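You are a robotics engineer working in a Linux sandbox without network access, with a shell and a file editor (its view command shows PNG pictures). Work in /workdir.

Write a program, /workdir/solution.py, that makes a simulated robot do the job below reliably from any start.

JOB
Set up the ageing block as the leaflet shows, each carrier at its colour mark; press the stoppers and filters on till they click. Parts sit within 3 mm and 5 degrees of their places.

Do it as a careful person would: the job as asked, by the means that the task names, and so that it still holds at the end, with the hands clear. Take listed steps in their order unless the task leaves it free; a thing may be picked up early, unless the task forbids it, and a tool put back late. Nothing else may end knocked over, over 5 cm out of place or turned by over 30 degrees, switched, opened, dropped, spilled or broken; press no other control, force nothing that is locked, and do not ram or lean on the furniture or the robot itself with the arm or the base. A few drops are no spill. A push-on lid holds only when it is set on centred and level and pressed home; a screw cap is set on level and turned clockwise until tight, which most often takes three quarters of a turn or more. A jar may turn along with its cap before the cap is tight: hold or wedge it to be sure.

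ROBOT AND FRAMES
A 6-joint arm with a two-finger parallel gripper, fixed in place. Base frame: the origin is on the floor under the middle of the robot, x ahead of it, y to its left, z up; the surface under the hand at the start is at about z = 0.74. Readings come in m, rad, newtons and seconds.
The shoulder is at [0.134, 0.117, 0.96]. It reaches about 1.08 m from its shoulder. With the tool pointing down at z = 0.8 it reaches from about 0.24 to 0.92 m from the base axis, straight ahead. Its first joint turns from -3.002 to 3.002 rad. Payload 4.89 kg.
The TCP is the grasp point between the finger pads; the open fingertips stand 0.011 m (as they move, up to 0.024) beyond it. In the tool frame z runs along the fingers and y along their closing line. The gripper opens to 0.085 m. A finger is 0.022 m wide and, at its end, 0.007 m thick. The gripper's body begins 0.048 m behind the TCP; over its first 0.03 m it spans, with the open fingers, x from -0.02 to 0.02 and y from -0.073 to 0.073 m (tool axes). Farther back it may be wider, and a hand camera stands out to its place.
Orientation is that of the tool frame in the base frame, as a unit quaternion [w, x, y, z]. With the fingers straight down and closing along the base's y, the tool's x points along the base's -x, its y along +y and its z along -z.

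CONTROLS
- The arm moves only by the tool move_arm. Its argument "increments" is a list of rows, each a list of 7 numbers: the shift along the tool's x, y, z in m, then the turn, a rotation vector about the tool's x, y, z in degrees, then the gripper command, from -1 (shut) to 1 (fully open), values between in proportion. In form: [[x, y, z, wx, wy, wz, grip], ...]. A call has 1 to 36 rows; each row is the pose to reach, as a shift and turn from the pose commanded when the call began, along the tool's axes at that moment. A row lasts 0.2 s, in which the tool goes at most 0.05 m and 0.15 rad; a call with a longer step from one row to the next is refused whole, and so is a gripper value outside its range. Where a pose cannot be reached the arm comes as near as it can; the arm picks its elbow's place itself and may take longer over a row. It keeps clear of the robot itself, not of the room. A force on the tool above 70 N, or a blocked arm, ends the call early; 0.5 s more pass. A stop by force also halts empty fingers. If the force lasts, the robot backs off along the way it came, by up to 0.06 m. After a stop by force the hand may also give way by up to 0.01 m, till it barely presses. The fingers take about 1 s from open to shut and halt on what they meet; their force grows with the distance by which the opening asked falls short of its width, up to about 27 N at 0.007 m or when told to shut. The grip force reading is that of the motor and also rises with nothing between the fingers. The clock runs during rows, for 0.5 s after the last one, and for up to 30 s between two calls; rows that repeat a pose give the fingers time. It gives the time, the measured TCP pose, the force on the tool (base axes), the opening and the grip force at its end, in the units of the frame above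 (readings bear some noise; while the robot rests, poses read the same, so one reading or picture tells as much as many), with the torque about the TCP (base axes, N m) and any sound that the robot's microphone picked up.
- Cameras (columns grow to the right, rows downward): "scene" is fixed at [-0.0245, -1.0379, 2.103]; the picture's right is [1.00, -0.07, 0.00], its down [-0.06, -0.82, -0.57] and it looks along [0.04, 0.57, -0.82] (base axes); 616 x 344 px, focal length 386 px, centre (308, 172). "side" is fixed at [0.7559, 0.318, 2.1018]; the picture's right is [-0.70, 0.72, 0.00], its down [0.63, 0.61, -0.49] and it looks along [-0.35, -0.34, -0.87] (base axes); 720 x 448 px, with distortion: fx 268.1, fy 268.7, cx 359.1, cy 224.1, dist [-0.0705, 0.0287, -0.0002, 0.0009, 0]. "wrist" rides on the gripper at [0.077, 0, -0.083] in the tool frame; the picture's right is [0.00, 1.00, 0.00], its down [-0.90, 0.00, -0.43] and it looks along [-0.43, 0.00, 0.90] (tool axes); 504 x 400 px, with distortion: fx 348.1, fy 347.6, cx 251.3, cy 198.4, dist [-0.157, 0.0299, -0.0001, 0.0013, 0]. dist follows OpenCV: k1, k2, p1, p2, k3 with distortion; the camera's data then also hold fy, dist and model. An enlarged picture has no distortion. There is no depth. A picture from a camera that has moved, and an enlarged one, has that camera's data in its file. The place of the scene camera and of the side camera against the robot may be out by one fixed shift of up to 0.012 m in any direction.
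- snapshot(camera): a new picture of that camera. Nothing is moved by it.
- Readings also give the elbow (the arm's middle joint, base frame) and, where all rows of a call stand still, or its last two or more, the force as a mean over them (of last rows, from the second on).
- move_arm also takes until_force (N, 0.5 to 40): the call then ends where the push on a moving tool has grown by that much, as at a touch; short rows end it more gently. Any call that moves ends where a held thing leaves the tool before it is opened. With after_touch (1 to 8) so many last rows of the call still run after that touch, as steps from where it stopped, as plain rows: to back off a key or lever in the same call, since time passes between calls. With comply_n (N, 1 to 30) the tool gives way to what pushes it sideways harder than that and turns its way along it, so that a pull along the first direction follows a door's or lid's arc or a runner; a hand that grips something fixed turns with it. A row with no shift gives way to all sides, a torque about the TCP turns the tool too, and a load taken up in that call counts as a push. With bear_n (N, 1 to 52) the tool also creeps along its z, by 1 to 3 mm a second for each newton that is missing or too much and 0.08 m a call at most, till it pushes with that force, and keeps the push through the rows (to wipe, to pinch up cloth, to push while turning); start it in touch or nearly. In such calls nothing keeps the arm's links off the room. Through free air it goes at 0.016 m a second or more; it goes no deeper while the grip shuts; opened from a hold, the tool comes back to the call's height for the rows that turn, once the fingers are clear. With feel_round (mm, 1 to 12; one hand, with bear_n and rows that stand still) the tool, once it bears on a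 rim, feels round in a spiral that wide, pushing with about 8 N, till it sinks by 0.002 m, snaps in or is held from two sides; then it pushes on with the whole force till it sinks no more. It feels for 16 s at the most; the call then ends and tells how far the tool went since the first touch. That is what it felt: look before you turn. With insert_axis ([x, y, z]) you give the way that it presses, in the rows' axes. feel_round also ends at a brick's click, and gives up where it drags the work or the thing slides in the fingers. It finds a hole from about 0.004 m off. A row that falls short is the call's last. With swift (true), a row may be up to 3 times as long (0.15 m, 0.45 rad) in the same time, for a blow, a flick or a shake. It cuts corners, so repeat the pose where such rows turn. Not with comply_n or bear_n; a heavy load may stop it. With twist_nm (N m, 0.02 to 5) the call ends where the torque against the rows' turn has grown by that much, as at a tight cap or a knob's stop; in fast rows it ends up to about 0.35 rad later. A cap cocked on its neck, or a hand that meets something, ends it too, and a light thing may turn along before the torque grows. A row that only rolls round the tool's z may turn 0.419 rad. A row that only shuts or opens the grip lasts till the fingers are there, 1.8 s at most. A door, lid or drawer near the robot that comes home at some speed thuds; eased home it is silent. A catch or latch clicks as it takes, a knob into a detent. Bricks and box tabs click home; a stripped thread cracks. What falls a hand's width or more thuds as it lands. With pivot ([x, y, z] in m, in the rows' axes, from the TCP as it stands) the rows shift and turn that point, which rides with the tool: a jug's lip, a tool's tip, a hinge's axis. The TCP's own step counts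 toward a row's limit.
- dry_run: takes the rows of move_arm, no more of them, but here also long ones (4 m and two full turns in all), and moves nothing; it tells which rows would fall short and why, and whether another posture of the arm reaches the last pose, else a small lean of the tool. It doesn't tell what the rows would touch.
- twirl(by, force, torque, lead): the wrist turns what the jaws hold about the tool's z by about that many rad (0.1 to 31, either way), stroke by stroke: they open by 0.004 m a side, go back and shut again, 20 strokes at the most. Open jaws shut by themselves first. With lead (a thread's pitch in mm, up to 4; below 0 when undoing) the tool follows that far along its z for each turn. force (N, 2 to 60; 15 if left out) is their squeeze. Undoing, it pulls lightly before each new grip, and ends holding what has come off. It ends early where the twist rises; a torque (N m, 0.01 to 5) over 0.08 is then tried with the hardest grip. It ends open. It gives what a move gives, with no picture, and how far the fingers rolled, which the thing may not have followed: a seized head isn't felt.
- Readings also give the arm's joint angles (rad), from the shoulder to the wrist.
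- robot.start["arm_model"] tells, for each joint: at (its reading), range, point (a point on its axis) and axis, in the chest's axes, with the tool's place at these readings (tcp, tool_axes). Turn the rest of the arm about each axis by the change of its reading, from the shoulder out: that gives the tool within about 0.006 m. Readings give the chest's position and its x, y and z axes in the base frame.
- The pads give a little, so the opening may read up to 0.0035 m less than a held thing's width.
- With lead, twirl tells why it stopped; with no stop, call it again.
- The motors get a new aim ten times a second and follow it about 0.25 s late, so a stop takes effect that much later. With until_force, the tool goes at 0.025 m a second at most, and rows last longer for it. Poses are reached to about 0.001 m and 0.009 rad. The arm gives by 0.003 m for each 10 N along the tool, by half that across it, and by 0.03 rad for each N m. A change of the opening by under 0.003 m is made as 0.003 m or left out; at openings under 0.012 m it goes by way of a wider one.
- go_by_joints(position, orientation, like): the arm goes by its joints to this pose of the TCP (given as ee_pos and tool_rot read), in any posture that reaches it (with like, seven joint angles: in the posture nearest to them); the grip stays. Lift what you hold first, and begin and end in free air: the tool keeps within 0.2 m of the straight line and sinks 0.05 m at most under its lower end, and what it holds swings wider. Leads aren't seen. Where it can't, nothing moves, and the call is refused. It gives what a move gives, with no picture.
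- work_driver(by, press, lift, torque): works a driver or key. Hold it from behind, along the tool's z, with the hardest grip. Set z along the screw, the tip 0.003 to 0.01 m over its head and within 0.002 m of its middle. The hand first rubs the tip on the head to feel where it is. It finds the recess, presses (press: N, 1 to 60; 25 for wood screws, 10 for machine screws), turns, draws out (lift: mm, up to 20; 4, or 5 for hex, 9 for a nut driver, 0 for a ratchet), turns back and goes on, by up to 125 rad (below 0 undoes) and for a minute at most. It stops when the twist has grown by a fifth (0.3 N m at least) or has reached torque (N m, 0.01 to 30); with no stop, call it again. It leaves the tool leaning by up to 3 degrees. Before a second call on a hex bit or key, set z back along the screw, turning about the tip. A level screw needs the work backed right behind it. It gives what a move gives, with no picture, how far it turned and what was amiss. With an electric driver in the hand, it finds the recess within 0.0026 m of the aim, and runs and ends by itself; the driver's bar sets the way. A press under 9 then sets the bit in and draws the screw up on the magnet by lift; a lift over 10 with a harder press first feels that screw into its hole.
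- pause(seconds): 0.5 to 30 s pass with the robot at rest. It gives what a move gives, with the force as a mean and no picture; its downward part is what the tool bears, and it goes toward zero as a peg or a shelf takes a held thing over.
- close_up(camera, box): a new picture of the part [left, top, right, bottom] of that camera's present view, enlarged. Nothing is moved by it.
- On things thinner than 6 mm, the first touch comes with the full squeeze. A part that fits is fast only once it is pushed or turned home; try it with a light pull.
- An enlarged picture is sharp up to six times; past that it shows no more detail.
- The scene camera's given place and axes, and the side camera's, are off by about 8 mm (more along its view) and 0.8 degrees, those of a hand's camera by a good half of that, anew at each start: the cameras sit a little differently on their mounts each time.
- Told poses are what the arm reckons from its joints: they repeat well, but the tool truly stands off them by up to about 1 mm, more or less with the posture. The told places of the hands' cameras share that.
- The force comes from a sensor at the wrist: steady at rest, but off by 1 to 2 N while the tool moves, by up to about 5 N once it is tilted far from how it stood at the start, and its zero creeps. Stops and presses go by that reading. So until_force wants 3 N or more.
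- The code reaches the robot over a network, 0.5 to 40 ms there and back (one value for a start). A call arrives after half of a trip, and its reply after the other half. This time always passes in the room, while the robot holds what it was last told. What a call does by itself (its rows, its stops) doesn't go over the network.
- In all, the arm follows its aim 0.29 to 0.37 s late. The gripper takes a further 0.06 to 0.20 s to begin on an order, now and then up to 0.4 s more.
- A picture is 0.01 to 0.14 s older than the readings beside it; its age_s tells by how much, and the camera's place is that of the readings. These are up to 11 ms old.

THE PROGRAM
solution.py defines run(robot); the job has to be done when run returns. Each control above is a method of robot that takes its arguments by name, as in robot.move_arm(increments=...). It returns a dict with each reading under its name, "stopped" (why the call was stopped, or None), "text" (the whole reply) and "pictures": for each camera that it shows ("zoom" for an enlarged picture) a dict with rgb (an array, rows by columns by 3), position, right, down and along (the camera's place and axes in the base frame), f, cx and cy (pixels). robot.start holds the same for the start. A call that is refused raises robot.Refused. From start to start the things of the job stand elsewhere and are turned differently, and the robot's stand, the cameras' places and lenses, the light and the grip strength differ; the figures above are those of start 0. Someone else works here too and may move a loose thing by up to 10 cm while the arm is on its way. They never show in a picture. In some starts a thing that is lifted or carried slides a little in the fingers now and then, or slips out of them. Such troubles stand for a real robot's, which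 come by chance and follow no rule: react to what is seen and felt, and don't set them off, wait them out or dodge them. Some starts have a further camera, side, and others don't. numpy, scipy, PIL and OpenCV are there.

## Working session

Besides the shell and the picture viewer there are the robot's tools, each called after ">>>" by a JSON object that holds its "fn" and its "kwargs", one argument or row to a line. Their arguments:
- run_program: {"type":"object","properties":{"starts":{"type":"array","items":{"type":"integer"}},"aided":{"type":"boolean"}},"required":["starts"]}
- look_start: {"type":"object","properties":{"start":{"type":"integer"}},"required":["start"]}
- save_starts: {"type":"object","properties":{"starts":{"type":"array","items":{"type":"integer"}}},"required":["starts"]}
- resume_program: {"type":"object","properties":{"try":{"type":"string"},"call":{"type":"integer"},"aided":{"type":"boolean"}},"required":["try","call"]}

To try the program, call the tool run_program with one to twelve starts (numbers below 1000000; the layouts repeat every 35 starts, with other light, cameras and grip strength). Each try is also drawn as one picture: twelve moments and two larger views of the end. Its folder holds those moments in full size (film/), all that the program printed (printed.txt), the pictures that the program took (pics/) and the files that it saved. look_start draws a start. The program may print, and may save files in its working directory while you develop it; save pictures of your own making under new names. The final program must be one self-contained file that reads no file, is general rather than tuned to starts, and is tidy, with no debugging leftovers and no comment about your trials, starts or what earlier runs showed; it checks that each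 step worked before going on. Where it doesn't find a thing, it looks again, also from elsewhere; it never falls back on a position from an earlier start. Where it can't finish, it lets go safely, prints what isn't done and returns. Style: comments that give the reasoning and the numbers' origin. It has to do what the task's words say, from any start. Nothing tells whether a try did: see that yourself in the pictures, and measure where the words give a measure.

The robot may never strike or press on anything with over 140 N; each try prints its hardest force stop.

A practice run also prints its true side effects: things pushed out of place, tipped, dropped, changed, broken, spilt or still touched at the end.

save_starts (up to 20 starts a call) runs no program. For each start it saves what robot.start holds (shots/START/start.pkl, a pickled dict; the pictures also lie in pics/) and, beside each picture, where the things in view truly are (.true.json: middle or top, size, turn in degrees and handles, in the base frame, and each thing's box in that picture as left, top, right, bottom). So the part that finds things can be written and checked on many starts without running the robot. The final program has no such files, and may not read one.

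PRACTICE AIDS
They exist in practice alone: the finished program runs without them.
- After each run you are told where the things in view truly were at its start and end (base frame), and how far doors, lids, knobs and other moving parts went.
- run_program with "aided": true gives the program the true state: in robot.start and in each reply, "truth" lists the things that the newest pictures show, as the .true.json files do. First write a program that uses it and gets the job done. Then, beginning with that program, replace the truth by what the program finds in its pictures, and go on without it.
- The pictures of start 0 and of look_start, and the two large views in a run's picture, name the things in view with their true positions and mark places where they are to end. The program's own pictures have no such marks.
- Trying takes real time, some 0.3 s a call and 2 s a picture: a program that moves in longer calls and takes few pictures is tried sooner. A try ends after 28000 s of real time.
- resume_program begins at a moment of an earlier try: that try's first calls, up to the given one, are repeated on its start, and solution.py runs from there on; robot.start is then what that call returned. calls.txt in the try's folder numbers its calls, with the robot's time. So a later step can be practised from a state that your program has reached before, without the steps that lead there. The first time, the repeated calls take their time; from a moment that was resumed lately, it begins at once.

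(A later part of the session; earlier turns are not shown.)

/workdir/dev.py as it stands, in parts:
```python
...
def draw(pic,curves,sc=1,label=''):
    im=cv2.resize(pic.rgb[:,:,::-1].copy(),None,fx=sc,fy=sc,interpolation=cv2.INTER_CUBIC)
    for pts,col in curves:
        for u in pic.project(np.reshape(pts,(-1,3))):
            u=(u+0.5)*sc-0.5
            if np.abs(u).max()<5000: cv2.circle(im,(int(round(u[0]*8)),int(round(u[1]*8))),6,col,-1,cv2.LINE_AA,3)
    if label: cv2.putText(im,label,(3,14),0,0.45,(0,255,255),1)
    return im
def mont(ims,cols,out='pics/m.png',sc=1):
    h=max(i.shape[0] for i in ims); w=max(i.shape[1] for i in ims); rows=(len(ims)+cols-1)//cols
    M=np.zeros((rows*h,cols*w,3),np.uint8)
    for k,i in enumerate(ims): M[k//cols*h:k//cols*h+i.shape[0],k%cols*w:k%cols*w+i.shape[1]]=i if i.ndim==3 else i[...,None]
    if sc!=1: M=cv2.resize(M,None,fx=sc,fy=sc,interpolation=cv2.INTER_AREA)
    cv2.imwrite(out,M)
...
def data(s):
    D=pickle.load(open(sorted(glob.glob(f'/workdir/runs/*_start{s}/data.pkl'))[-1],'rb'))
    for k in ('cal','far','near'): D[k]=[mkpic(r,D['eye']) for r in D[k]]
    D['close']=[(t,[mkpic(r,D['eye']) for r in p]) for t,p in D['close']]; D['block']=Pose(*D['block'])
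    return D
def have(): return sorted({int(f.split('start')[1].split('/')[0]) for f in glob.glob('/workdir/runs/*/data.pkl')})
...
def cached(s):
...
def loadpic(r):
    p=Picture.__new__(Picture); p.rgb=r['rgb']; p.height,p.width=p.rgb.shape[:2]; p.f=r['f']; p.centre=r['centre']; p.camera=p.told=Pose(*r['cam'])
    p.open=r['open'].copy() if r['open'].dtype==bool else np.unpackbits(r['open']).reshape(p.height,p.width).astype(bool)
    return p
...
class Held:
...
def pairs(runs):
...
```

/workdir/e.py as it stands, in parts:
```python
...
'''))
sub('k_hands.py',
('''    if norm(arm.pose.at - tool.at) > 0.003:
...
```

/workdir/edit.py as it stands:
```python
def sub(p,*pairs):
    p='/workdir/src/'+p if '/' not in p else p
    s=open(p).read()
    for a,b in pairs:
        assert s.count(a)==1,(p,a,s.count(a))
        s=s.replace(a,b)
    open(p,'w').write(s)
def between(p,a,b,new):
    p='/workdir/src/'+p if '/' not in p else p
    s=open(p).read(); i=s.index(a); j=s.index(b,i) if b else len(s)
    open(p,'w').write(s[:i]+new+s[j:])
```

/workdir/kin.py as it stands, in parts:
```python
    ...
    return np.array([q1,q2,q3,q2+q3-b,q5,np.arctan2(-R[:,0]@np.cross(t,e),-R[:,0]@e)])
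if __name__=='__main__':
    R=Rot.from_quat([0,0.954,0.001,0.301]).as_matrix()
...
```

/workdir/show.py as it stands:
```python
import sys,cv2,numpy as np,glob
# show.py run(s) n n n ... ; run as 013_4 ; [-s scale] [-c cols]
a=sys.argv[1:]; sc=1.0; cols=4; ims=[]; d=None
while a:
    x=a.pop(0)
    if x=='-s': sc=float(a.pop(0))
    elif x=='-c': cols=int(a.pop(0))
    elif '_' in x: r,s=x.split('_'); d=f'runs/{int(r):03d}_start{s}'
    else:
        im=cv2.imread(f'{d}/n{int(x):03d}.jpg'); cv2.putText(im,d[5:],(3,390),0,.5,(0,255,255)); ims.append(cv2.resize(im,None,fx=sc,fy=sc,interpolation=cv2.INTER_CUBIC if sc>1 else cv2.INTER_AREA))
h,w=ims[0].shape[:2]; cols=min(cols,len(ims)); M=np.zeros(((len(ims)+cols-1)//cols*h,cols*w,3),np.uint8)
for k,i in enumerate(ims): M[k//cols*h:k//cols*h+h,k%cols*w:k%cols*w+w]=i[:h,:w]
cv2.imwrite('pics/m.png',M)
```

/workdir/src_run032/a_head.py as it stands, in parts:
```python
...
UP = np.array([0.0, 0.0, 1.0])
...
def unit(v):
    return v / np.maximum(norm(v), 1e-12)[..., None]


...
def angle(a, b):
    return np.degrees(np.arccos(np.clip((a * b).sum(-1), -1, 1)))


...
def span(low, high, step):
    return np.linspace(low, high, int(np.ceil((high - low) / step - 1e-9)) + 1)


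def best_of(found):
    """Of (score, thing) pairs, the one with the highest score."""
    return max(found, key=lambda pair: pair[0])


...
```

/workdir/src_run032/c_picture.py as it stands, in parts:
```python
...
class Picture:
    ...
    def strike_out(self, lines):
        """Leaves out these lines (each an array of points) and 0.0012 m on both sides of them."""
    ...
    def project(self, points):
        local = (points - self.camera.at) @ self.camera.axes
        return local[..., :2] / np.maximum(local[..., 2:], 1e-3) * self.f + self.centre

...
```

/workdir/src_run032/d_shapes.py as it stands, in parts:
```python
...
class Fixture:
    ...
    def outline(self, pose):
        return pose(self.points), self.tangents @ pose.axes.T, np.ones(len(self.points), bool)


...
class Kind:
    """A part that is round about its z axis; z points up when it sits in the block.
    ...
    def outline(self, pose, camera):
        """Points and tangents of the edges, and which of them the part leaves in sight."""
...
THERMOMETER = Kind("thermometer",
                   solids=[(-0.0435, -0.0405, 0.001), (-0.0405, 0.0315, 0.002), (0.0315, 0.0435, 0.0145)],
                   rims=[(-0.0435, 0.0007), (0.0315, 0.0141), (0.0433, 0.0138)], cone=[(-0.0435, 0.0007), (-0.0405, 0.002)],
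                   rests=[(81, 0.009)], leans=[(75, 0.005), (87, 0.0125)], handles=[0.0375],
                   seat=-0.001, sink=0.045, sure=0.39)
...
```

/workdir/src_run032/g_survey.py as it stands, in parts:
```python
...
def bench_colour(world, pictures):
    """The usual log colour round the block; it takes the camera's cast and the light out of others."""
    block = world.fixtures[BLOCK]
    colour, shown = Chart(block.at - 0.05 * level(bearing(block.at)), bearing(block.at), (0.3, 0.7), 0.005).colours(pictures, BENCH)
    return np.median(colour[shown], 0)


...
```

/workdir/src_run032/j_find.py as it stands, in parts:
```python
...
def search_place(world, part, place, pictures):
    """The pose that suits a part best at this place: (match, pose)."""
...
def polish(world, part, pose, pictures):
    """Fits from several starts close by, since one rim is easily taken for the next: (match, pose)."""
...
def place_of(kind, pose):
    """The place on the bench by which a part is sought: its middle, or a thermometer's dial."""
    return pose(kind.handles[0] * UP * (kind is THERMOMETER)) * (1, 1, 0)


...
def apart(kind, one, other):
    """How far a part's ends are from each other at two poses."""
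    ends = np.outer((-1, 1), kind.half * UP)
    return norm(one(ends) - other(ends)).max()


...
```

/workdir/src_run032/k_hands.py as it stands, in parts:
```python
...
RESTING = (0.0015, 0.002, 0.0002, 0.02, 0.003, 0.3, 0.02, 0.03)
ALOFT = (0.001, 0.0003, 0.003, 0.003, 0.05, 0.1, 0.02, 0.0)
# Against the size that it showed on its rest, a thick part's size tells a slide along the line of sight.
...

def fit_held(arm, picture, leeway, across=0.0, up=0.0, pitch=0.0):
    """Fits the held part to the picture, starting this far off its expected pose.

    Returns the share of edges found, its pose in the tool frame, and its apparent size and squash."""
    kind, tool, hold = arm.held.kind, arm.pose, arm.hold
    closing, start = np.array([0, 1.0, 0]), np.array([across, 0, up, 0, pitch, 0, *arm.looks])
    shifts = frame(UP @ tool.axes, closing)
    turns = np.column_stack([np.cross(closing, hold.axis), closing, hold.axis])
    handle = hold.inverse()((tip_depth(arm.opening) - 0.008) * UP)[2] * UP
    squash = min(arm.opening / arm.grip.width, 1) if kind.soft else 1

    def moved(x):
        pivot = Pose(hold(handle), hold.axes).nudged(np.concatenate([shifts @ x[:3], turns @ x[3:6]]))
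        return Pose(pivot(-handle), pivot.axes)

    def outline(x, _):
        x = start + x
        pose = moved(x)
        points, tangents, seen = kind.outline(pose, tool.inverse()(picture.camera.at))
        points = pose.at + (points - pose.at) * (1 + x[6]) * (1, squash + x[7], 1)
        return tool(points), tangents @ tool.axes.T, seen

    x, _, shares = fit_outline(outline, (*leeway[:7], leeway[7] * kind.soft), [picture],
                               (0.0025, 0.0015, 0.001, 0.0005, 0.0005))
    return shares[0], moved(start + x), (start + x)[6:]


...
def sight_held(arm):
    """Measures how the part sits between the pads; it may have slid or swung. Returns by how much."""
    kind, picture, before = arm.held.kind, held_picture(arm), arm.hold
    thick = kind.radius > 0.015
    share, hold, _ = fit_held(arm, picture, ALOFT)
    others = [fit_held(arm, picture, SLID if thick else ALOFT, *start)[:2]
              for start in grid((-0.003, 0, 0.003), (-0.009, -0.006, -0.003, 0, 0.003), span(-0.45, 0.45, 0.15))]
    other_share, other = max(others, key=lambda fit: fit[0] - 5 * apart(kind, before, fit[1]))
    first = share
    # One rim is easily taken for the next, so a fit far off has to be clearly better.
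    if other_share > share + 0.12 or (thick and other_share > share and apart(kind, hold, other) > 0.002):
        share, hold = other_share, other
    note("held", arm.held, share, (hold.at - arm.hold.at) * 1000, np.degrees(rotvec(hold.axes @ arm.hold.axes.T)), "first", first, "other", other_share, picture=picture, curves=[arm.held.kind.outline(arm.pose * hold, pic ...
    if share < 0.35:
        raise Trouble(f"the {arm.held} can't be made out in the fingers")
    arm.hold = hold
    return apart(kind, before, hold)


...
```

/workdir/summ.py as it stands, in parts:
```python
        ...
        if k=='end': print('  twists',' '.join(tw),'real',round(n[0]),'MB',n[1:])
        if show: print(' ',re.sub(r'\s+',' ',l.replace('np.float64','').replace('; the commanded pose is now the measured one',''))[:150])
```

```bash
cd /workdir; for k in tube carrier stopper filter; do echo $k; grep -h "taken $k" runs/032*/log.txt | sed 's/np.float64//g' | awk -F'[][]' '{print $6}' | awk '{printf "%s ", $1}'; echo; done; cat dev.py
```

```text
tube
0.003 0.004 -0.012 -0.004 0.005 0.007 0.004 -0.004 0.002 0.003 0.004 -0. 0.005 0.007 0.006 0.005 0.004 0.002 -0.002 -0.001 0.003 0.001 
carrier
0.002 0.001 0.002 0.002 0.003 0. 0.001 0.004 -0.001 0.002 0.002 0.001 0.007 0.006 0.006 0.003 -0.004 0.003 -0. 0.001 0.002 
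stopper
0.002 0.004 0.007 0.004 0.009 0.003 0.007 0.007 0.007 0.007 -0.001 0.003 0.006 0.003 0.01 0.011 0.003 0. -0.002 0.005 0.002 0.004 
filter
0.005 -0.002 0.002 0.003 0.004 0.001 0.004 0.002 0.001 0.005 0.005 0.002 0.008 0.003 0.004 0.005 0.004 0.003 0.001 -0.008 0.005 -0.006 
import glob,pickle,json,time,sys
for _f in sorted(glob.glob('/workdir/src/*.py')): exec(compile(open(_f).read(),_f,'exec'))
np.set_printoptions(precision=4,suppress=True,linewidth=170)
def draw(pic,curves,sc=1,label=''):
    im=cv2.resize(pic.rgb[:,:,::-1].copy(),None,fx=sc,fy=sc,interpolation=cv2.INTER_CUBIC)
    for pts,col in curves:
        for u in pic.project(np.reshape(pts,(-1,3))):
            u=(u+0.5)*sc-0.5
            if np.abs(u).max()<5000: cv2.circle(im,(int(round(u[0]*8)),int(round(u[1]*8))),6,col,-1,cv2.LINE_AA,3)
    if label: cv2.putText(im,label,(3,14),0,0.45,(0,255,255),1)
    return im
def mont(ims,cols,out='pics/m.png',sc=1):
    h=max(i.shape[0] for i in ims); w=max(i.shape[1] for i in ims); rows=(len(ims)+cols-1)//cols
    M=np.zeros((rows*h,cols*w,3),np.uint8)
    for k,i in enumerate(ims): M[k//cols*h:k//cols*h+i.shape[0],k%cols*w:k%cols*w+i.shape[1]]=i if i.ndim==3 else i[...,None]
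    if sc!=1: M=cv2.resize(M,None,fx=sc,fy=sc,interpolation=cv2.INTER_AREA)
    cv2.imwrite(out,M)
NAMES={'ageing tube':TUBE,'bored stopper':STOPPER,'air filter':FILTER,'dial thermometer':THERMOMETER,'specimen carrier':CARRIER}
def mkpic(r,eye): return Picture(r['data'],Pose(r['at'],r['axes']),r['opening'],eye)
def data(s):
    D=pickle.load(open(sorted(glob.glob(f'/workdir/runs/*_start{s}/data.pkl'))[-1],'rb'))
    for k in ('cal','far','near'): D[k]=[mkpic(r,D['eye']) for r in D[k]]
    D['close']=[(t,[mkpic(r,D['eye']) for r in p]) for t,p in D['close']]; D['block']=Pose(*D['block'])
    return D
def have(): return sorted({int(f.split('start')[1].split('/')[0]) for f in glob.glob('/workdir/runs/*/data.pkl')})
def tpose(t):
    "pose from truth (yaw convention: axis leans toward yaw-90?)"
    return Pose(t['centre'],tilted(t['tilt'],np.radians(t['yaw'])))
def topview(points,mid,truth=()):
    ch=Chart(SHOULDER+0.72*level(mid),mid,(1.0,1.5),0.003)
    im=np.zeros(ch.shape+(3,),np.uint8)
    p=points[np.argsort(points[:,2])]; c=np.round(ch.cells(p)).astype(int); ok=((c>=0)&(c<ch.shape)).all(1)
    col=cv2.applyColorMap(np.clip((p[ok,2]-0.74)/0.3*255,0,255).astype(np.uint8)[:,None],cv2.COLORMAP_TURBO)[:,0]
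    im[c[ok,0],c[ok,1]]=col
    for t in truth:
        if t['name'] in NAMES: cv2.circle(im,tuple(np.round(ch.cells(np.array(t['centre']))).astype(int)[::-1].tolist()),7,(255,255,255),1)
    return np.ascontiguousarray(im[::-1,::-1])
import os
def true_parts(D):
    "Parts fitted from truth + close views"
    out=[]
    for t,P in D['close']:
        k=NAMES[t['name']]; best=None
        for dy in ((0,) if t['tilt']<3 or t['tilt']>177 else (0,90,180,270)):
            p0=Pose(t['centre'],tilted(t['tilt'],np.radians(t['yaw']+dy)))
            x,dev,sh=fit_outline(lambda x,pic:k.outline(p0.nudged(x),pic.camera.at),[.003]*3+[.05]*3,P,(.003,.002,.001,.0006))
            if best is None or sh.sum()>best[0]: best=sh.sum(),p0.nudged(x)
        out.append((t['name'],best[1].at,best[1].axes,t['tilt']))
    return out
def cached(s):
    f=f'/workdir/cache/{s}.pkl'
    if not os.path.exists(f):
        os.makedirs('/workdir/cache',exist_ok=True)
        D=data(s); w=World(); w.fixtures[BLOCK]=D['block']; find_boards(w,D['far']+D['near'])
        pickle.dump(dict(fix={k.name:(p.at,p.axes) for k,p in w.fixtures.items()},cloud=stereo_cloud([D['far'],D['near']]).astype(np.float32),parts=true_parts(D)),open(f,'wb'))
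    C=pickle.load(open(f,'rb')); w=World()
    for fx in (BLOCK,TUBE_BOARD,CARRIER_BOARD): w.fixtures[fx]=Pose(*C['fix'][fx.name])
    w.parts=[Part(NAMES[n],Pose(a,b)) for n,a,b,_ in C['parts']]
    return w,C['cloud'].astype(float)
def note(*a,**k): pass
def loadpic(r):
    p=Picture.__new__(Picture); p.rgb=r['rgb']; p.height,p.width=p.rgb.shape[:2]; p.f=r['f']; p.centre=r['centre']; p.camera=p.told=Pose(*r['cam'])
    p.open=r['open'].copy() if r['open'].dtype==bool else np.unpackbits(r['open']).reshape(p.height,p.width).astype(bool)
    return p
def fake_arm(w,tool,opening=.085):
    a=Arm.__new__(Arm); a.world=w; a.eye=np.zeros(6); a.asked=opening; a.held=a.hold=a.grip=None
    q=inverse(tool.at,tool.axes)[0]; x,y,z,ww=Rotation.from_matrix(tool.axes).as_quat()
    a.reading={'ee_pos':tool.at,'tool_rot':[ww,x,y,z],'joint angles':np.insert(q,2,0),'opening':opening}
    return a
def runpic(d,n,eye,opening=.085):
    f=glob.glob(f'{d}/pics/{n:03d}_*.json')[0]; j=json.load(open(f)); j['rgb']=cv2.imread(f[:-5]+'.png')[:,:,::-1]
    cam=Pose(j['position'],np.column_stack([j['right'],j['down'],j['along']]))
    tool=cam*Pose(LENS,turn([0,-np.radians(LENS_LEAN),0])@turn(np.pi/2*UP)).inverse()
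    return Picture(j,tool,opening,eye)
def wrist_numbers(d): return sorted(int(os.path.basename(f).split('_')[0]) for f in glob.glob(f'{d}/pics/*_wrist.png'))
import re
class Held:
    def __init__(s,r):
        s.pose=Pose(*r['tool']); s.hold=Pose(*r['hold']); s.opening=r['opening']; s.held=Part({k.name:k for k in NAMES.values()}[r['kind']]); s.grip=Grip(s.hold,r['width'],0)
def pairs(runs):
    "(dir, taken pkl, [held pkls])"
    for d in sorted(d for r in runs for d in glob.glob(f'/workdir/runs/{r:03d}_start*')):
        cur=None
        for l in open(d+'/log.txt'):
            m=re.search(r'^\d+ (taken|held) .*\[n(\d+)\]',l)
            if m and os.path.exists(f'{d}/n{m[2]}.pkl'):
                r=pickle.load(open(f'{d}/n{m[2]}.pkl','rb')); r['n']=int(m[2])
                if m[1]=='taken': cur=r
                elif cur: yield d.split('/')[-1],cur,r; cur=None
```

```bash
cd /workdir; cat > t_tip.py <<'E'
from dev import *
ims=[]
for d,a,b in pairs([25,32]):
    if a['kind']!='thermometer': continue
    arm=Held(b); pic=loadpic(b); arm.looks=(0,0)
    out=[]
    for lee in (ALOFT,(*ALOFT[:6],0.0,0.0)):
        share,hold,looks=fit_held(arm,pic,lee)
        pose=arm.pose*hold
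        pts,_,seen=THERMOMETER.outline(pose,pic.camera.at)
        pts=pose.at+(pts-pose.at)*(1+looks[0])
        out.append((share,looks[0],pts[seen],pose))
    tip=out[0][3](-THERMOMETER.half*UP); u=pic.project(tip)
    sight=unit(tip-pic.camera.at)
    print(d,b['n'],'share %.2f %.2f size %.3f'%(out[0][0],out[1][0],out[0][1]),'view %.0f'%angle(sight,-UP),'tilt %.1f %.1f'%(angle(out[0][3].axis,UP),angle(out[1][3].axis,UP)),(out[1][3](-THERMOMETER.half*UP)-tip)*1000)
    im=draw(pic,[(out[0][2],(0,0,255)),(out[1][2],(0,255,0))],6)
    x,y=int(u[0]*6),int(u[1]*6); im=np.pad(im,((150,150),(150,150),(0,0)))[y+50:y+350,x+30:x+270].copy(); cv2.putText(im,d[1:],(3,14),0,.5,(0,255,255)); ims.append(im)
mont(ims,7)
E
python3 t_tip.py
```

```text
025_start13 3 share 0.66 0.65 size 0.008 view 62 tilt 2.0 2.2 [ 0.2623 -0.2293  0.0474]
025_start14 3 share 0.74 0.78 size -0.022 view 52 tilt 3.1 1.2 [ 0.9166 -1.4837 -0.0628]
025_start15 5 share 0.91 0.89 size -0.005 view 41 tilt 0.2 0.2 [ 0.0021 -0.2175 -0.2865]
025_start16 3 share 0.44 0.44 size -0.006 view 62 tilt 1.0 1.1 [-0.0592  0.1738 -0.2313]
025_start17 3 share 0.77 0.80 size 0.010 view 53 tilt 0.1 1.0 [0.8509 1.1297 0.6555]
025_start22 5 share 0.82 0.76 size 0.011 view 42 tilt 0.3 0.2 [-0.0775 -0.3133  0.3556]
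032_start14 3 share 0.70 0.58 size -0.018 view 52 tilt 3.0 3.9 [-1.2476 -0.8086 -0.5528]
032_start20 3 share 0.73 0.73 size 0.004 view 56 tilt 0.4 0.7 [ 0.1187 -0.4049  0.0712]
032_start23 5 share 0.63 0.63 size -0.002 view 37 tilt 0.8 0.8 [ 0.1043 -0.1083 -0.1277]
032_start24 5 share 0.69 0.69 size 0.003 view 42 tilt 1.7 1.6 [-0.1629  0.0778  0.1453]
032_start26 3 share 0.83 0.83 size -0.002 view 41 tilt 0.2 0.2 [-0.1769 -0.0023 -0.136 ]
032_start27 3 share 0.65 0.65 size 0.002 view 62 tilt 0.4 0.5 [-0.2363 -0.2289  0.0412]
032_start34 5 share 0.81 0.78 size -0.005 view 43 tilt 0.3 0.1 [-0.0777  0.3571 -0.2005]
```

View /workdir/pics/m.png

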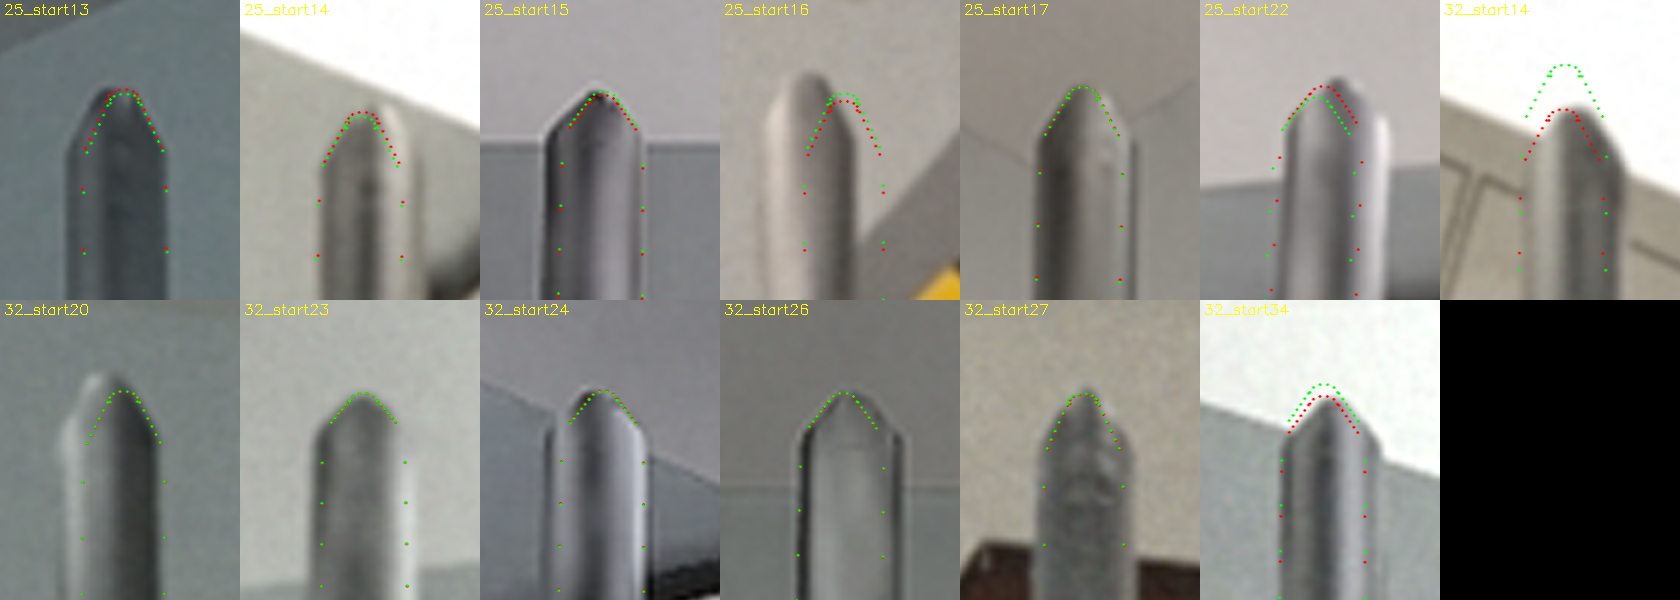

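```bash
cd /workdir; cat > t_tip.py <<'E'
from dev import *
ims=[]
def therm(r,t=0.0009,z=-0.0405):
    return Kind("thermometer",solids=[(-0.0435, z, 0.001), (z, 0.0315, r), (0.0315, 0.0435, 0.0145)],
                   rims=[(-0.0435, t), (0.0315, 0.0141), (0.0433, 0.0138)], cone=[(-0.0435, t), (z, r)],
                   rests=[(81, 0.009)], leans=[(75, 0.005), (87, 0.0125)], handles=[0.0375],seat=-0.001, sink=0.045, sure=0.39)
ks=[THERMOMETER,therm(.0023,.0007),therm(.0025,.0007),therm(.0025,.001)]
if __name__=='__main__':
  for d,a,b in pairs([25,32]):
    if a['kind']!='thermometer': continue
    arm=Held(b); pic=loadpic(b); arm.looks=(0,0)
    out=[]
    for k in ks:
        arm.held.kind=k
        share,hold,looks=fit_held(arm,pic,ALOFT)
        pose=arm.pose*hold
        pts,_,seen=k.outline(pose,pic.camera.at)
        pts=pose.at+(pts-pose.at)*(1+looks[0])
        out.append((share,looks[0],pts[seen],pose))
    tip=out[0][3](-THERMOMETER.half*UP); u=pic.project(tip)
    print(d,b['n'],'share',np.array([o[0] for o in out]).round(2),'size',np.array([o[1] for o in out]).round(3))
    im=draw(pic,[(out[2][2],(0,0,255))],6)
    x,y=int(u[0]*6),int(u[1]*6); im=np.pad(im,((150,150),(150,150),(0,0)))[y+50:y+350,x+30:x+270].copy(); cv2.putText(im,d[1:],(3,14),0,.5,(0,255,255)); ims.append(im)
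  mont(ims,7)
E
python3 t_tip.py
```

```text
025_start13 3 share [0.66 0.8  0.81 0.8 ] size [0.008 0.009 0.007 0.007]
025_start14 3 share [0.74 0.76 0.85 0.83] size [-0.022 -0.024 -0.02  -0.021]
025_start15 5 share [0.91 0.94 0.96 0.92] size [-0.005 -0.007 -0.008 -0.009]
025_start16 3 share [0.44 0.48 0.4  0.44] size [-0.006 -0.011 -0.008 -0.006]
025_start17 3 share [0.77 0.8  0.81 0.8 ] size [0.01  0.012 0.011 0.009]
025_start22 5 share [0.82 0.87 0.88 0.85] size [0.011 0.013 0.013 0.011]
032_start14 3 share [0.7  0.86 0.87 0.86] size [-0.018 -0.019 -0.019 -0.02 ]
032_start20 3 share [0.73 0.84 0.86 0.83] size [0.004 0.006 0.002 0.002]
032_start23 5 share [0.63 0.65 0.6  0.59] size [-0.002 -0.003 -0.003 -0.005]
032_start24 5 share [0.69 0.82 0.87 0.85] size [ 0.003 -0.    -0.002 -0.003]
032_start26 3 share [0.83 0.95 0.94 0.92] size [-0.002 -0.003 -0.004 -0.006]
032_start27 3 share [0.65 0.6  0.62 0.63] size [ 0.002  0.003  0.002 -0.003]
032_start34 5 share [0.81 0.93 0.92 0.91] size [-0.005 -0.007 -0.009 -0.01 ]
```

View /workdir/pics/m.png

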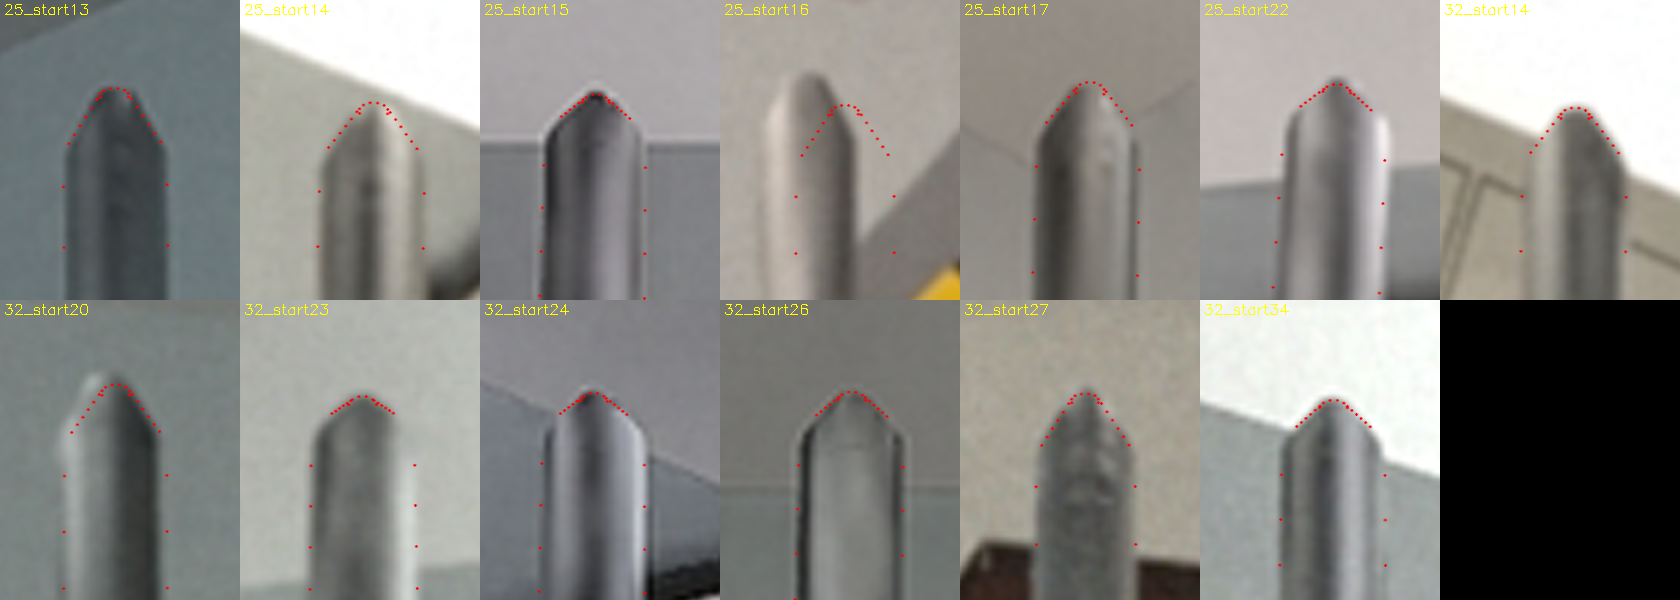

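```bash
cd /workdir; python3 - <<'E'
from edit import *
sub('k_hands.py',("""        points = pose.at + (points - pose.at) * (1 + x[6]) * (1, squash + x[7], 1)
""","""        # It is scaled about its lower end, which has to be right for the end to find its hole.
        end = pose(-kind.half * UP)
        points = end + (points - end) * (1 + x[6]) * (1, squash + x[7], 1)
"""))
E
cat > t_tip2.py <<'E'
from t_tip import *
for d,a,b in pairs([25,32]):
    if a['kind']!='thermometer': continue
    k=ks[2]
    arm=Held(a); pic=loadpic(a); arm.looks=(0,0); arm.held.kind=k
    s0,hold,looks=fit_held(arm,pic,RESTING)
    arm2=Held(b); pic=loadpic(b); arm2.held.kind=k; arm2.hold=hold; arm2.looks=looks
    share,hold2,looks2=fit_held(arm2,pic,ALOFT)
    pose=arm2.pose*hold2
    pts,_,seen=k.outline(pose,pic.camera.at); tip=pose(-k.half*UP)
    pts=tip+(pts-tip)*(1+looks2[0])
    u=pic.project(tip)
    print(d,b['n'],'share %.2f %.2f size %.3f %.3f'%(s0,share,looks[0],looks2[0]),'tipy',(np.array([h(-k.half*UP)[1] for h in (arm.hold,hold,hold2)])*1000).round(2),'moved',((hold2(-k.half*UP)-hold(-k.half*UP))*1000).round(2))
    im=draw(pic,[(pts[seen],(0,0,255))],6)
    x,y=int(u[0]*6),int(u[1]*6); im=np.pad(im,((150,150),(150,150),(0,0)))[y+50:y+350,x+30:x+270].copy(); cv2.putText(im,d[1:],(3,14),0,.5,(0,255,255)); ims.append(im)
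mont(ims,7)
E
python3 t_tip2.py
cat > t_th.py <<'E'
from t_tip import *
for s in have()[int(sys.argv[1])::2]:
    D=data(s); w,_=cached(s); pics=D['far']+D['near']; w.bench_colour=bench_colour(w,pics)
    P=[p for t,p in D['close'] if t['name']=='dial thermometer']
    if not P: continue
    P=P[0]; part=[p for p in w.parts if p.kind is THERMOMETER][0]; true=part.pose
    for p in pics+P: w.strike_out(p)
    row=[]
    for k in (ks[0],ks[2]):
        part.kind=k; globals()['THERMOMETER']=k; import dev; dev.THERMOMETER=k
        part.pose=true; sc,pose=polish(w,part,true,P)
        part.pose=None; s2,p2=search_place(w,part,place_of(k,true),pics)
        row+=[sc,s2,apart(k,pose,p2)*1000 if p2 else 99]
    dev.THERMOMETER=THERMOMETER=ks[0]
    print(s,np.round(row,2),flush=True)
E
export OMP_NUM_THREADS=1 OPENBLAS_NUM_THREADS=1; (python3 t_th.py 0 > o0 & python3 t_th.py 1 > o1; wait); cat o0 o1 | sort -n
```

```text
025_start13 3 share 0.51 0.72 size 0.006 0.003 tipy [-0.03  0.89 -0.55] moved [-2.88 -1.44  5.27]
025_start14 3 share 0.54 0.82 size -0.000 0.009 tipy [-0.09  0.18  0.57] moved [ 0.48  0.39 -0.78]
025_start15 5 share 0.94 0.96 size 0.009 -0.006 tipy [-0.78  0.39 -0.56] moved [-0.33 -0.96 -0.9 ]
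025_start16 3 share 0.74 0.37 size 0.009 0.007 tipy [0.24 1.16 1.4 ] moved [-0.37  0.25  1.05]
025_start17 3 share 0.82 0.89 size 0.013 0.011 tipy [0.94 1.5  2.32] moved [0.71 0.83 0.19]
025_start22 5 share 0.88 0.87 size 0.004 0.013 tipy [0.91 1.8  3.31] moved [0.11 1.51 0.87]
032_start14 3 share 0.59 0.70 size 0.006 -0.004 tipy [-0.06 -0.23 -0.51] moved [ 1.61 -0.28 -3.8 ]
032_start20 3 share 0.62 0.85 size 0.028 0.024 tipy [ 0.02 -0.06 -0.31] moved [-1.13 -0.26 -0.86]
032_start23 5 share 0.90 0.68 size 0.006 0.002 tipy [0.31 1.56 0.43] moved [ 0.33 -1.13  0.31]
032_start24 5 share 0.88 0.90 size -0.001 -0.006 tipy [-0.38  1.49  0.33] moved [-2.12 -1.16  0.22]
032_start26 3 share 0.86 0.95 size 0.002 -0.001 tipy [0.47 1.14 2.35] moved [-0.35  1.21  0.16]
032_start27 3 share 0.64 0.76 size 0.011 0.014 tipy [-0.12  0.94 -0.  ] moved [-1.77 -0.94  0.65]
032_start34 5 share 0.93 0.92 size -0.003 -0.008 tipy [0.14 0.28 0.18] moved [-1.35 -0.09 -1.21]
0 [0.57 0.37 1.   0.58 0.36 1.26]
1 [0.53 0.42 2.64 0.62 0.46 2.96]
2 [0.51 0.42 3.48 0.48 0.44 2.84]
3 [0.54 0.41 3.45 0.55 0.43 9.57]
4 [0.49 0.43 4.83 0.54 0.42 5.15]
5 [0.5  0.32 3.92 0.51 0.35 3.98]
6 [0.49 0.42 4.19 0.42 0.41 2.66]
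7 [0.54 0.41 4.55 0.56 0.42 4.76]
8 [0.46 0.46 2.27 0.36 0.43 2.12]
9 [0.54 0.28 9.49 0.59 0.35 5.48]
10 [0.52 0.43 2.89 0.54 0.48 1.92]
11 [0.6  0.41 4.9  0.64 0.44 6.12]
12 [0.53 0.42 3.77 0.55 0.38 3.83]
13 [0.5  0.38 2.53 0.53 0.4  2.53]
14 [0.58 0.41 2.72 0.57 0.44 2.1 ]
15 [0.44 0.49 2.14 0.42 0.46 3.86]
16 [0.5  0.41 6.04 0.45 0.43 5.44]
17 [0.54 0.43 4.58 0.48 0.43 3.98]
18 [0.53 0.47 3.3  0.54 0.52 3.59]
19 [0.6  0.46 1.97 0.65 0.49 1.66]
20 [  0.48   0.19  13.95   0.5    0.2  104.6 ]
21 [0.55 0.43 4.76 0.57 0.47 4.38]
22 [0.57 0.4  2.12 0.54 0.41 2.44]
23 [0.6  0.44 5.09 0.57 0.42 6.59]
24 [0.52 0.38 3.84 0.52 0.34 6.82]
25 [0.5  0.41 5.47 0.54 0.44 5.58]
26 [0.5  0.34 4.97 0.5  0.35 5.28]
27 [0.51 0.43 2.81 0.5  0.42 0.57]
28 [0.6  0.5  8.32 0.61 0.55 7.97]
29 [0.49 0.37 3.15 0.48 0.36 4.92]
30 [0.42 0.38 7.02 0.4  0.38 5.99]
31 [0.44 0.44 6.22 0.46 0.43 5.33]
32 [0.57 0.34 6.53 0.54 0.35 8.59]
33 [0.47 0.44 6.26 0.47 0.47 3.73]
34 [0.39 0.44 4.15 0.4  0.43 9.29]
```

View /workdir/pics/m.png

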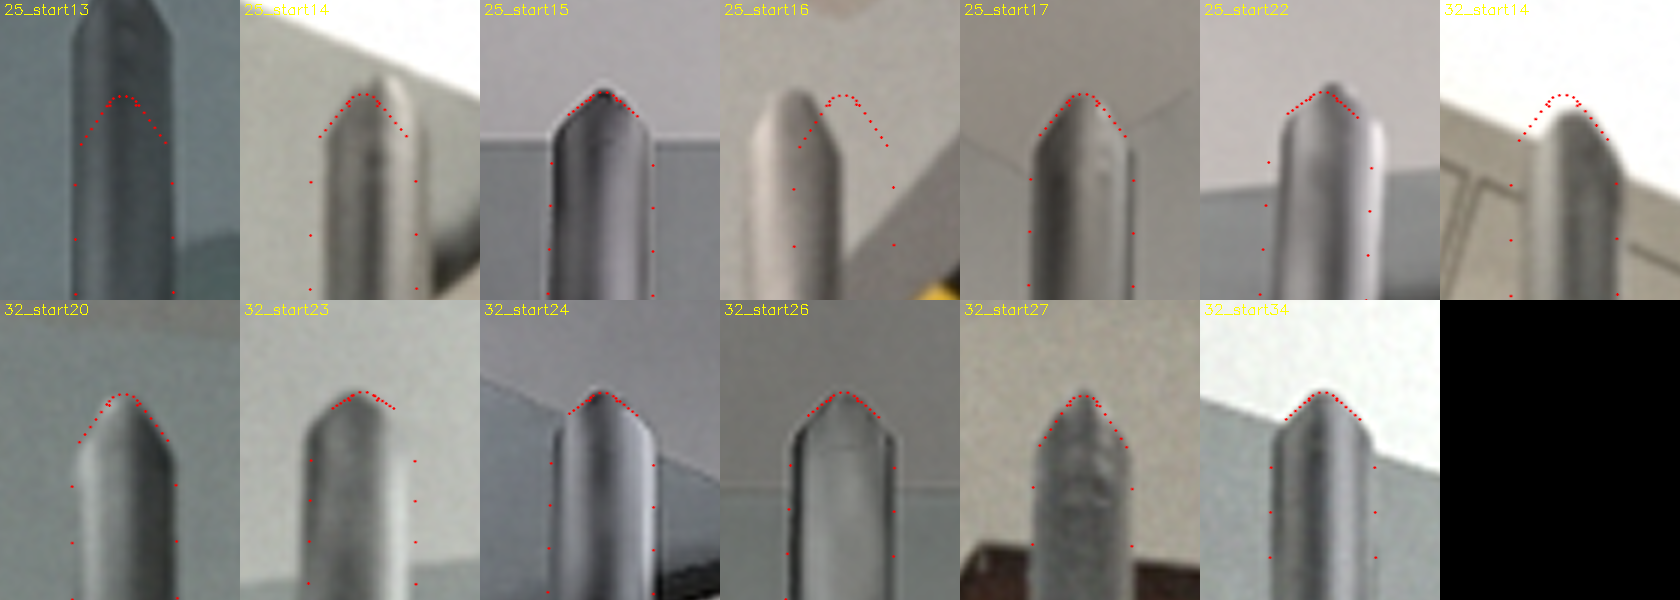

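```bash
cd /workdir; python3 - <<'E'
from edit import *
sub('k_hands.py',
("ALOFT = (0.001, 0.0003, 0.003, 0.003, 0.05, 0.1, 0.02, 0.0)","ALOFT = (0.001, 0.0003, 0.003, 0.012, 0.05, 0.1, 0.02, 0.0)"),
("def fit_held(arm, picture, leeway, across=0.0, up=0.0, pitch=0.0):","def fit_held(arm, picture, leeway, across=0.0, up=0.0, pitch=0.0, roll=0.0):"),
("np.array([across, 0, up, 0, pitch, 0, *arm.looks])","np.array([across, 0, up, roll, pitch, 0, *arm.looks])"),
("""    share, hold, _ = fit_held(arm, picture, ALOFT)
""","""    # A thin stem's shading passes for its edge, so it is also sought a stem's width to each side.
    rolls = span(-0.045, 0.045, 0.015) if kind is THERMOMETER else (0.0,)
    share, hold = best_of([fit_held(arm, picture, ALOFT, roll=roll)[:2] for roll in rolls])
"""))
sub('d_shapes.py',("(-0.0405, 0.0315, 0.002),","(-0.0405, 0.0315, 0.0023),"),("(-0.0405, 0.002)],","(-0.0405, 0.0023)],"))
E
cat > t_tip2.py <<'E'
from dev import *
import dev
ims=[]
k=THERMOMETER
for d,a,b in pairs([25,32]):
    if a['kind']!='thermometer': continue
    arm=Held(a); pic=loadpic(a); arm.looks=(0,0)
    s0,hold,looks=fit_held(arm,pic,RESTING)
    arm2=Held(b); pic=loadpic(b); arm2.hold=hold; arm2.looks=looks
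    dev.held_picture=lambda arm:pic
    log=[]; dev.note=lambda *a,**k: log.append(a)
    sight_held(arm2); hold2=arm2.hold
    share,hold3,looks2=fit_held(arm2,pic,(1e-6,)*6+(0.02,0))
    pose=arm2.pose*hold2
    pts,_,seen=k.outline(pose,pic.camera.at); tip=pose(-k.half*UP)
    pts=tip+(pts-tip)*(1+looks2[0])
    u=pic.project(tip)
    print(d,b['n'],'share %.2f first %.2f other %.2f size %.3f %.3f'%(s0,log[0][6],log[0][8],looks[0],looks2[0]),'tipy',(np.array([h(-k.half*UP)[1] for h in (arm.hold,hold,hold2)])*1000).round(2),'moved',((hold2(-k.half*UP)-hold(-k.half*UP))*1000).round(2))
    im=draw(pic,[(pts[seen],(0,0,255))],6)
    x,y=int(u[0]*6),int(u[1]*6); im=np.pad(im,((150,150),(150,150),(0,0)))[y+50:y+350,x+30:x+270].copy(); cv2.putText(im,d[1:],(3,14),0,.5,(0,255,255)); ims.append(im)
mont(ims,7)
E
python3 t_tip2.py; sed -i 's/for k in (ks\[0\],ks\[2\])/for k in (ks[0],)/' t_th.py
export OMP_NUM_THREADS=1 OPENBLAS_NUM_THREADS=1; (python3 t_th.py 0 > o0 & python3 t_th.py 1 > o1; wait); cat o0 o1 | sort -n | tr '\n' ' '
```

```text
025_start13 3 share 0.55 first 0.68 other 0.80 size 0.007 0.006 tipy [-0.03  0.73 -0.45] moved [-1.66 -1.18  3.27]
025_start14 3 share 0.68 first 0.78 other 0.78 size 0.003 0.011 tipy [-0.09 -0.35  1.45] moved [ 1.26  1.8  -2.32]
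025_start15 5 share 0.93 first 0.94 other 0.89 size 0.011 -0.003 tipy [-0.78  0.39 -0.53] moved [-0.43 -0.92 -0.65]
025_start16 3 share 0.77 first 0.61 other 0.47 size 0.009 0.009 tipy [ 0.24  1.34 -1.22] moved [ 0.18 -2.56 -0.2 ]
025_start17 3 share 0.86 first 0.91 other 0.89 size 0.014 0.010 tipy [0.94 1.59 2.16] moved [0.55 0.57 0.08]
025_start22 5 share 0.88 first 0.77 other 0.77 size 0.007 0.012 tipy [0.91 2.05 3.74] moved [0.19 1.68 0.33]
032_start14 3 share 0.64 first 0.88 other 0.85 size 0.001 -0.001 tipy [-0.06 -0.4  -0.05] moved [ 1.11  0.35 -4.47]
032_start20 3 share 0.65 first 0.85 other 0.87 size 0.023 0.025 tipy [ 0.02  0.43 -0.41] moved [-0.45 -0.85 -0.9 ]
032_start23 5 share 0.90 first 0.61 other 0.60 size 0.008 0.001 tipy [0.31 1.59 0.01] moved [ 0.26 -1.58  0.05]
032_start24 5 share 0.91 first 0.80 other 0.81 size 0.000 -0.004 tipy [-0.38  1.54  0.1 ] moved [-2.27 -1.43  0.37]
032_start26 3 share 0.84 first 0.89 other 0.83 size 0.003 0.000 tipy [0.47 1.22 2.35] moved [-0.36  1.14  0.24]
032_start27 3 share 0.69 first 0.61 other 0.60 size 0.006 0.005 tipy [-0.12  1.15 -0.05] moved [-1.51 -1.2  -0.55]
032_start34 5 share 0.93 first 0.93 other 0.93 size -0.001 -0.007 tipy [0.14 0.32 0.14] moved [-1.38 -0.18 -1.25]
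0 [ 0.58  0.31 39.47] 1 [0.6  0.43 2.01] 2 [0.5  0.43 2.63] 3 [0.56 0.4  5.3 ] 4 [0.54 0.43 4.79] 5 [0.5  0.33 3.6 ] 6 [0.46 0.42 2.22] 7 [0.56 0.42 4.77] 8 [0.4  0.44 1.97] 9 [0.58 0.34 5.49] 10 [0.54 0.48 1.74] 11 [0.62 0.43 5.18] 12 [0.55 0.4  3.68] 13 [0.47 0.4  2.07] 14 [0.58 0.43 2.41] 15 [0.41 0.48 3.58] 16 [0.48 0.43 7.18] 17 [0.49 0.43 3.64] 18 [0.53 0.5  3.31] 19 [0.64 0.48 2.02] 20 [  0.48   0.21 104.52] 21 [0.58 0.46 4.13] 22 [0.55 0.41 1.95] 23 [0.57 0.43 5.6 ] 24 [0.49 0.38 3.13] 25 [0.53 0.43 5.5 ] 26 [0.51 0.35 4.88] 27 [0.51 0.43 1.77] 28 [0.61 0.53 8.11] 29 [0.49 0.36 3.31] 30 [0.4  0.38 4.94] 31 [0.45 0.44 5.67] 32 [0.55 0.35 8.66] 33 [0.46 0.47 3.59] 34 [0.37 0.44 1.76] 
```

View /workdir/pics/m.png

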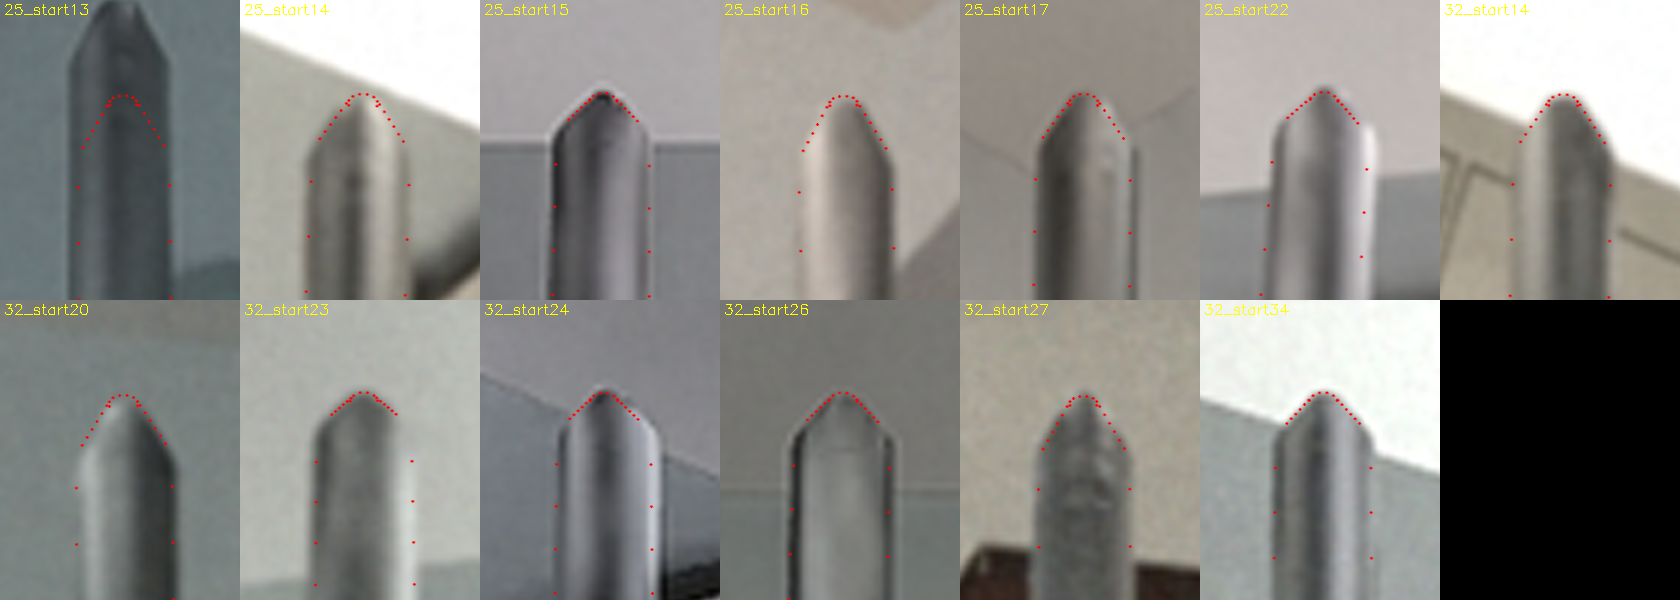

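```bash
cd /workdir; python3 show.py -c 3 -s 1.2 32_20 31 32 33 34 35 26 && echo ok; grep -h -A3 "held carrier" runs/032*/log.txt | grep -e "held carrier" -e push | sed 's/np.float64//g' | cut -c1-120 | head -50
```

```text
ok
640 held carrier 0.8869 [-0.122 -0.416 -0.145] [0.12 0.17 0.06] first 0.8869 other 0.9109 [n027]
658 push 6 0.6007 [ 0.2  0.3 -0.1] 0.008 False 
695 held carrier 0.8541 [ 0.105 -0.408  0.422] [0.116 0.137 0.058] first 0.8541 other 0.8541 [n033]
712 push 6 0.1264 [-0.1  0.   0.1] 0.008 False 
747 held carrier 0.8429 [ 0.072 -0.334  0.134] [ 0.105  0.186 -0.311] first 0.8429 other 0.8429 [n039]
764 push 6 -0.07846 [-0.3  0.6  0.4] 0.008 False 
546 held carrier 0.7473 [-0.092  0.957 -0.739] [-0.281 -0.507 -7.905] first 0.7473 other 0.7473 [n026]
563 push 6 0.9207 [ 0.1 -0.7  0.1] 0.0077 False 
600 held carrier 0.5316 [0.908 0.361 0.835] [-0.117  0.804  1.976] first 0.5316 other 0.5788 [n032]
615 push 6 8.188 [ 0.  -0.8  0.1] 0.0077 False 
618 push 10 8.288 [ 0.5 -0.6  0.7] 0.0077 False 
627 held carrier 0.7106 [2.283 0.818 1.958] [-0.394 -1.131 -7.571] first 0.548 other 0.7106 [n034]
642 push 6 7.633 [ 0.  -0.3 -0.1] 0.0077 False 
645 push 10 7.733 [ 0.  -0.2  0.8] 0.0077 False 
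682 held carrier 0.8367 [-0.137 -1.352  0.423] [ 0.348  0.114 -0.178] first 0.8367 other 0.8666 [n040]
699 push 6 0.3767 [-0.1 -0.2  1.1] 0.0077 False 
500 held carrier 0.7535 [ 0.344 -0.424  0.149] [ 0.153  0.388 -0.885] first 0.7535 other 0.7818 [n025]
517 push 6 0.4741 [-0.8  0.2  0.1] 0.0079 False 
553 held carrier 0.745 [ 0.026  0.062 -0.037] [ 0.043  0.176 -0.209] first 0.745 other 0.745 [n031]
571 push 6 0.5691 [-0.3 -0.5  0.6] 0.0076 False 
604 held carrier 0.7331 [ 0.297 -0.45   0.368] [ 0.14   0.274 -0.471] first 0.7331 other 0.7515 [n037]
621 push 6 0.555 [-0.5  0.2  0.8] 0.0079 False 
480 held carrier 0.8554 [-0.201 -0.164 -0.527] [ 0.007 -0.054 -1.016] first 0.8554 other 0.8554 [n025]
497 push 6 1.342 [-0.5  0.   1.1] 0.008 False 
530 held carrier 0.8471 [ 0.094 -0.328 -0.171] [ 0.073  0.056 -0.949] first 0.8471 other 0.8471 [n031]
547 push 6 0.8184 [-0.1 -0.2  1.4] 0.008 False 
580 held carrier 0.8863 [ 0.032 -0.506 -0.353] [ 0.119  0.    -1.527] first 0.8863 other 0.8941 [n037]
595 push 6 1.712 [0.  0.2 1.2] 0.008 False 
471 held carrier 0.8931 [-0.015 -0.816 -0.142] [ 0.266 -0.053 -0.114] first 0.8931 other 0.9164 [n023]
488 push 6 0.2654 [-0.1  0.   0.9] 0.0076 False 
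525 held carrier 0.9112 [ 0.144 -0.092 -0.028] [ 0.007  0.275 -0.281] first 0.9112 other 0.9112 [n029]
542 push 6 0.124 [0.4 0.  0.9] 0.008 False 
574 held carrier 0.913 [ 0.061  0.037 -0.304] [-0.057  0.285 -0.517] first 0.913 other 0.9423 [n035]
591 push 6 0.6025 [-0.4 -0.3  0.4] 0.008 False 
468 held carrier 0.8347 [ 0.076 -0.077 -0.465] [0.064 0.402 0.117] first 0.8347 other 0.8428 [n023]
485 push 6 1.013 [ 0.1 -0.5  0.8] 0.0079 False 
523 held carrier 0.8046 [ 0.322 -0.258 -0.281] [ 0.064  0.41  -0.212] first 0.8046 other 0.8084 [n029]
540 push 6 1.319 [ 0.2 -1.   1. ] 0.0079 False 
580 held carrier 0.8032 [-0.039 -0.234 -0.586] [0.045 0.276 0.075] first 0.8032 other 0.8032 [n035]
598 push 6 1.19 [ 0.4 -0.5  0.6] 0.0076 False 
491 held carrier 0.772 [-0.183  0.035  2.795] [ 0.052 -0.526 -0.73 ] first 0.772 other 0.7827 [n028]
507 push 6 3.092 [-0.1  0.5  1. ] 0.0075 False 
509 push 10 3.092 [0.  0.6 0.9] 0.0075 False 
547 held carrier 0.813 [-0.059  0.081 -0.104] [ 0.033  0.007 -0.133] first 0.813 other 0.813 [n034]
564 push 6 1.507 [-0.2  1.3  1.5] 0.0075 False 
598 held carrier 0.8172 [-0.036  0.302 -0.221] [-0.002  0.198 -0.059] first 0.8172 other 0.8172 [n040]
614 push 6 1.427 [0.  1.5 1.3] 0.0075 False 
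```

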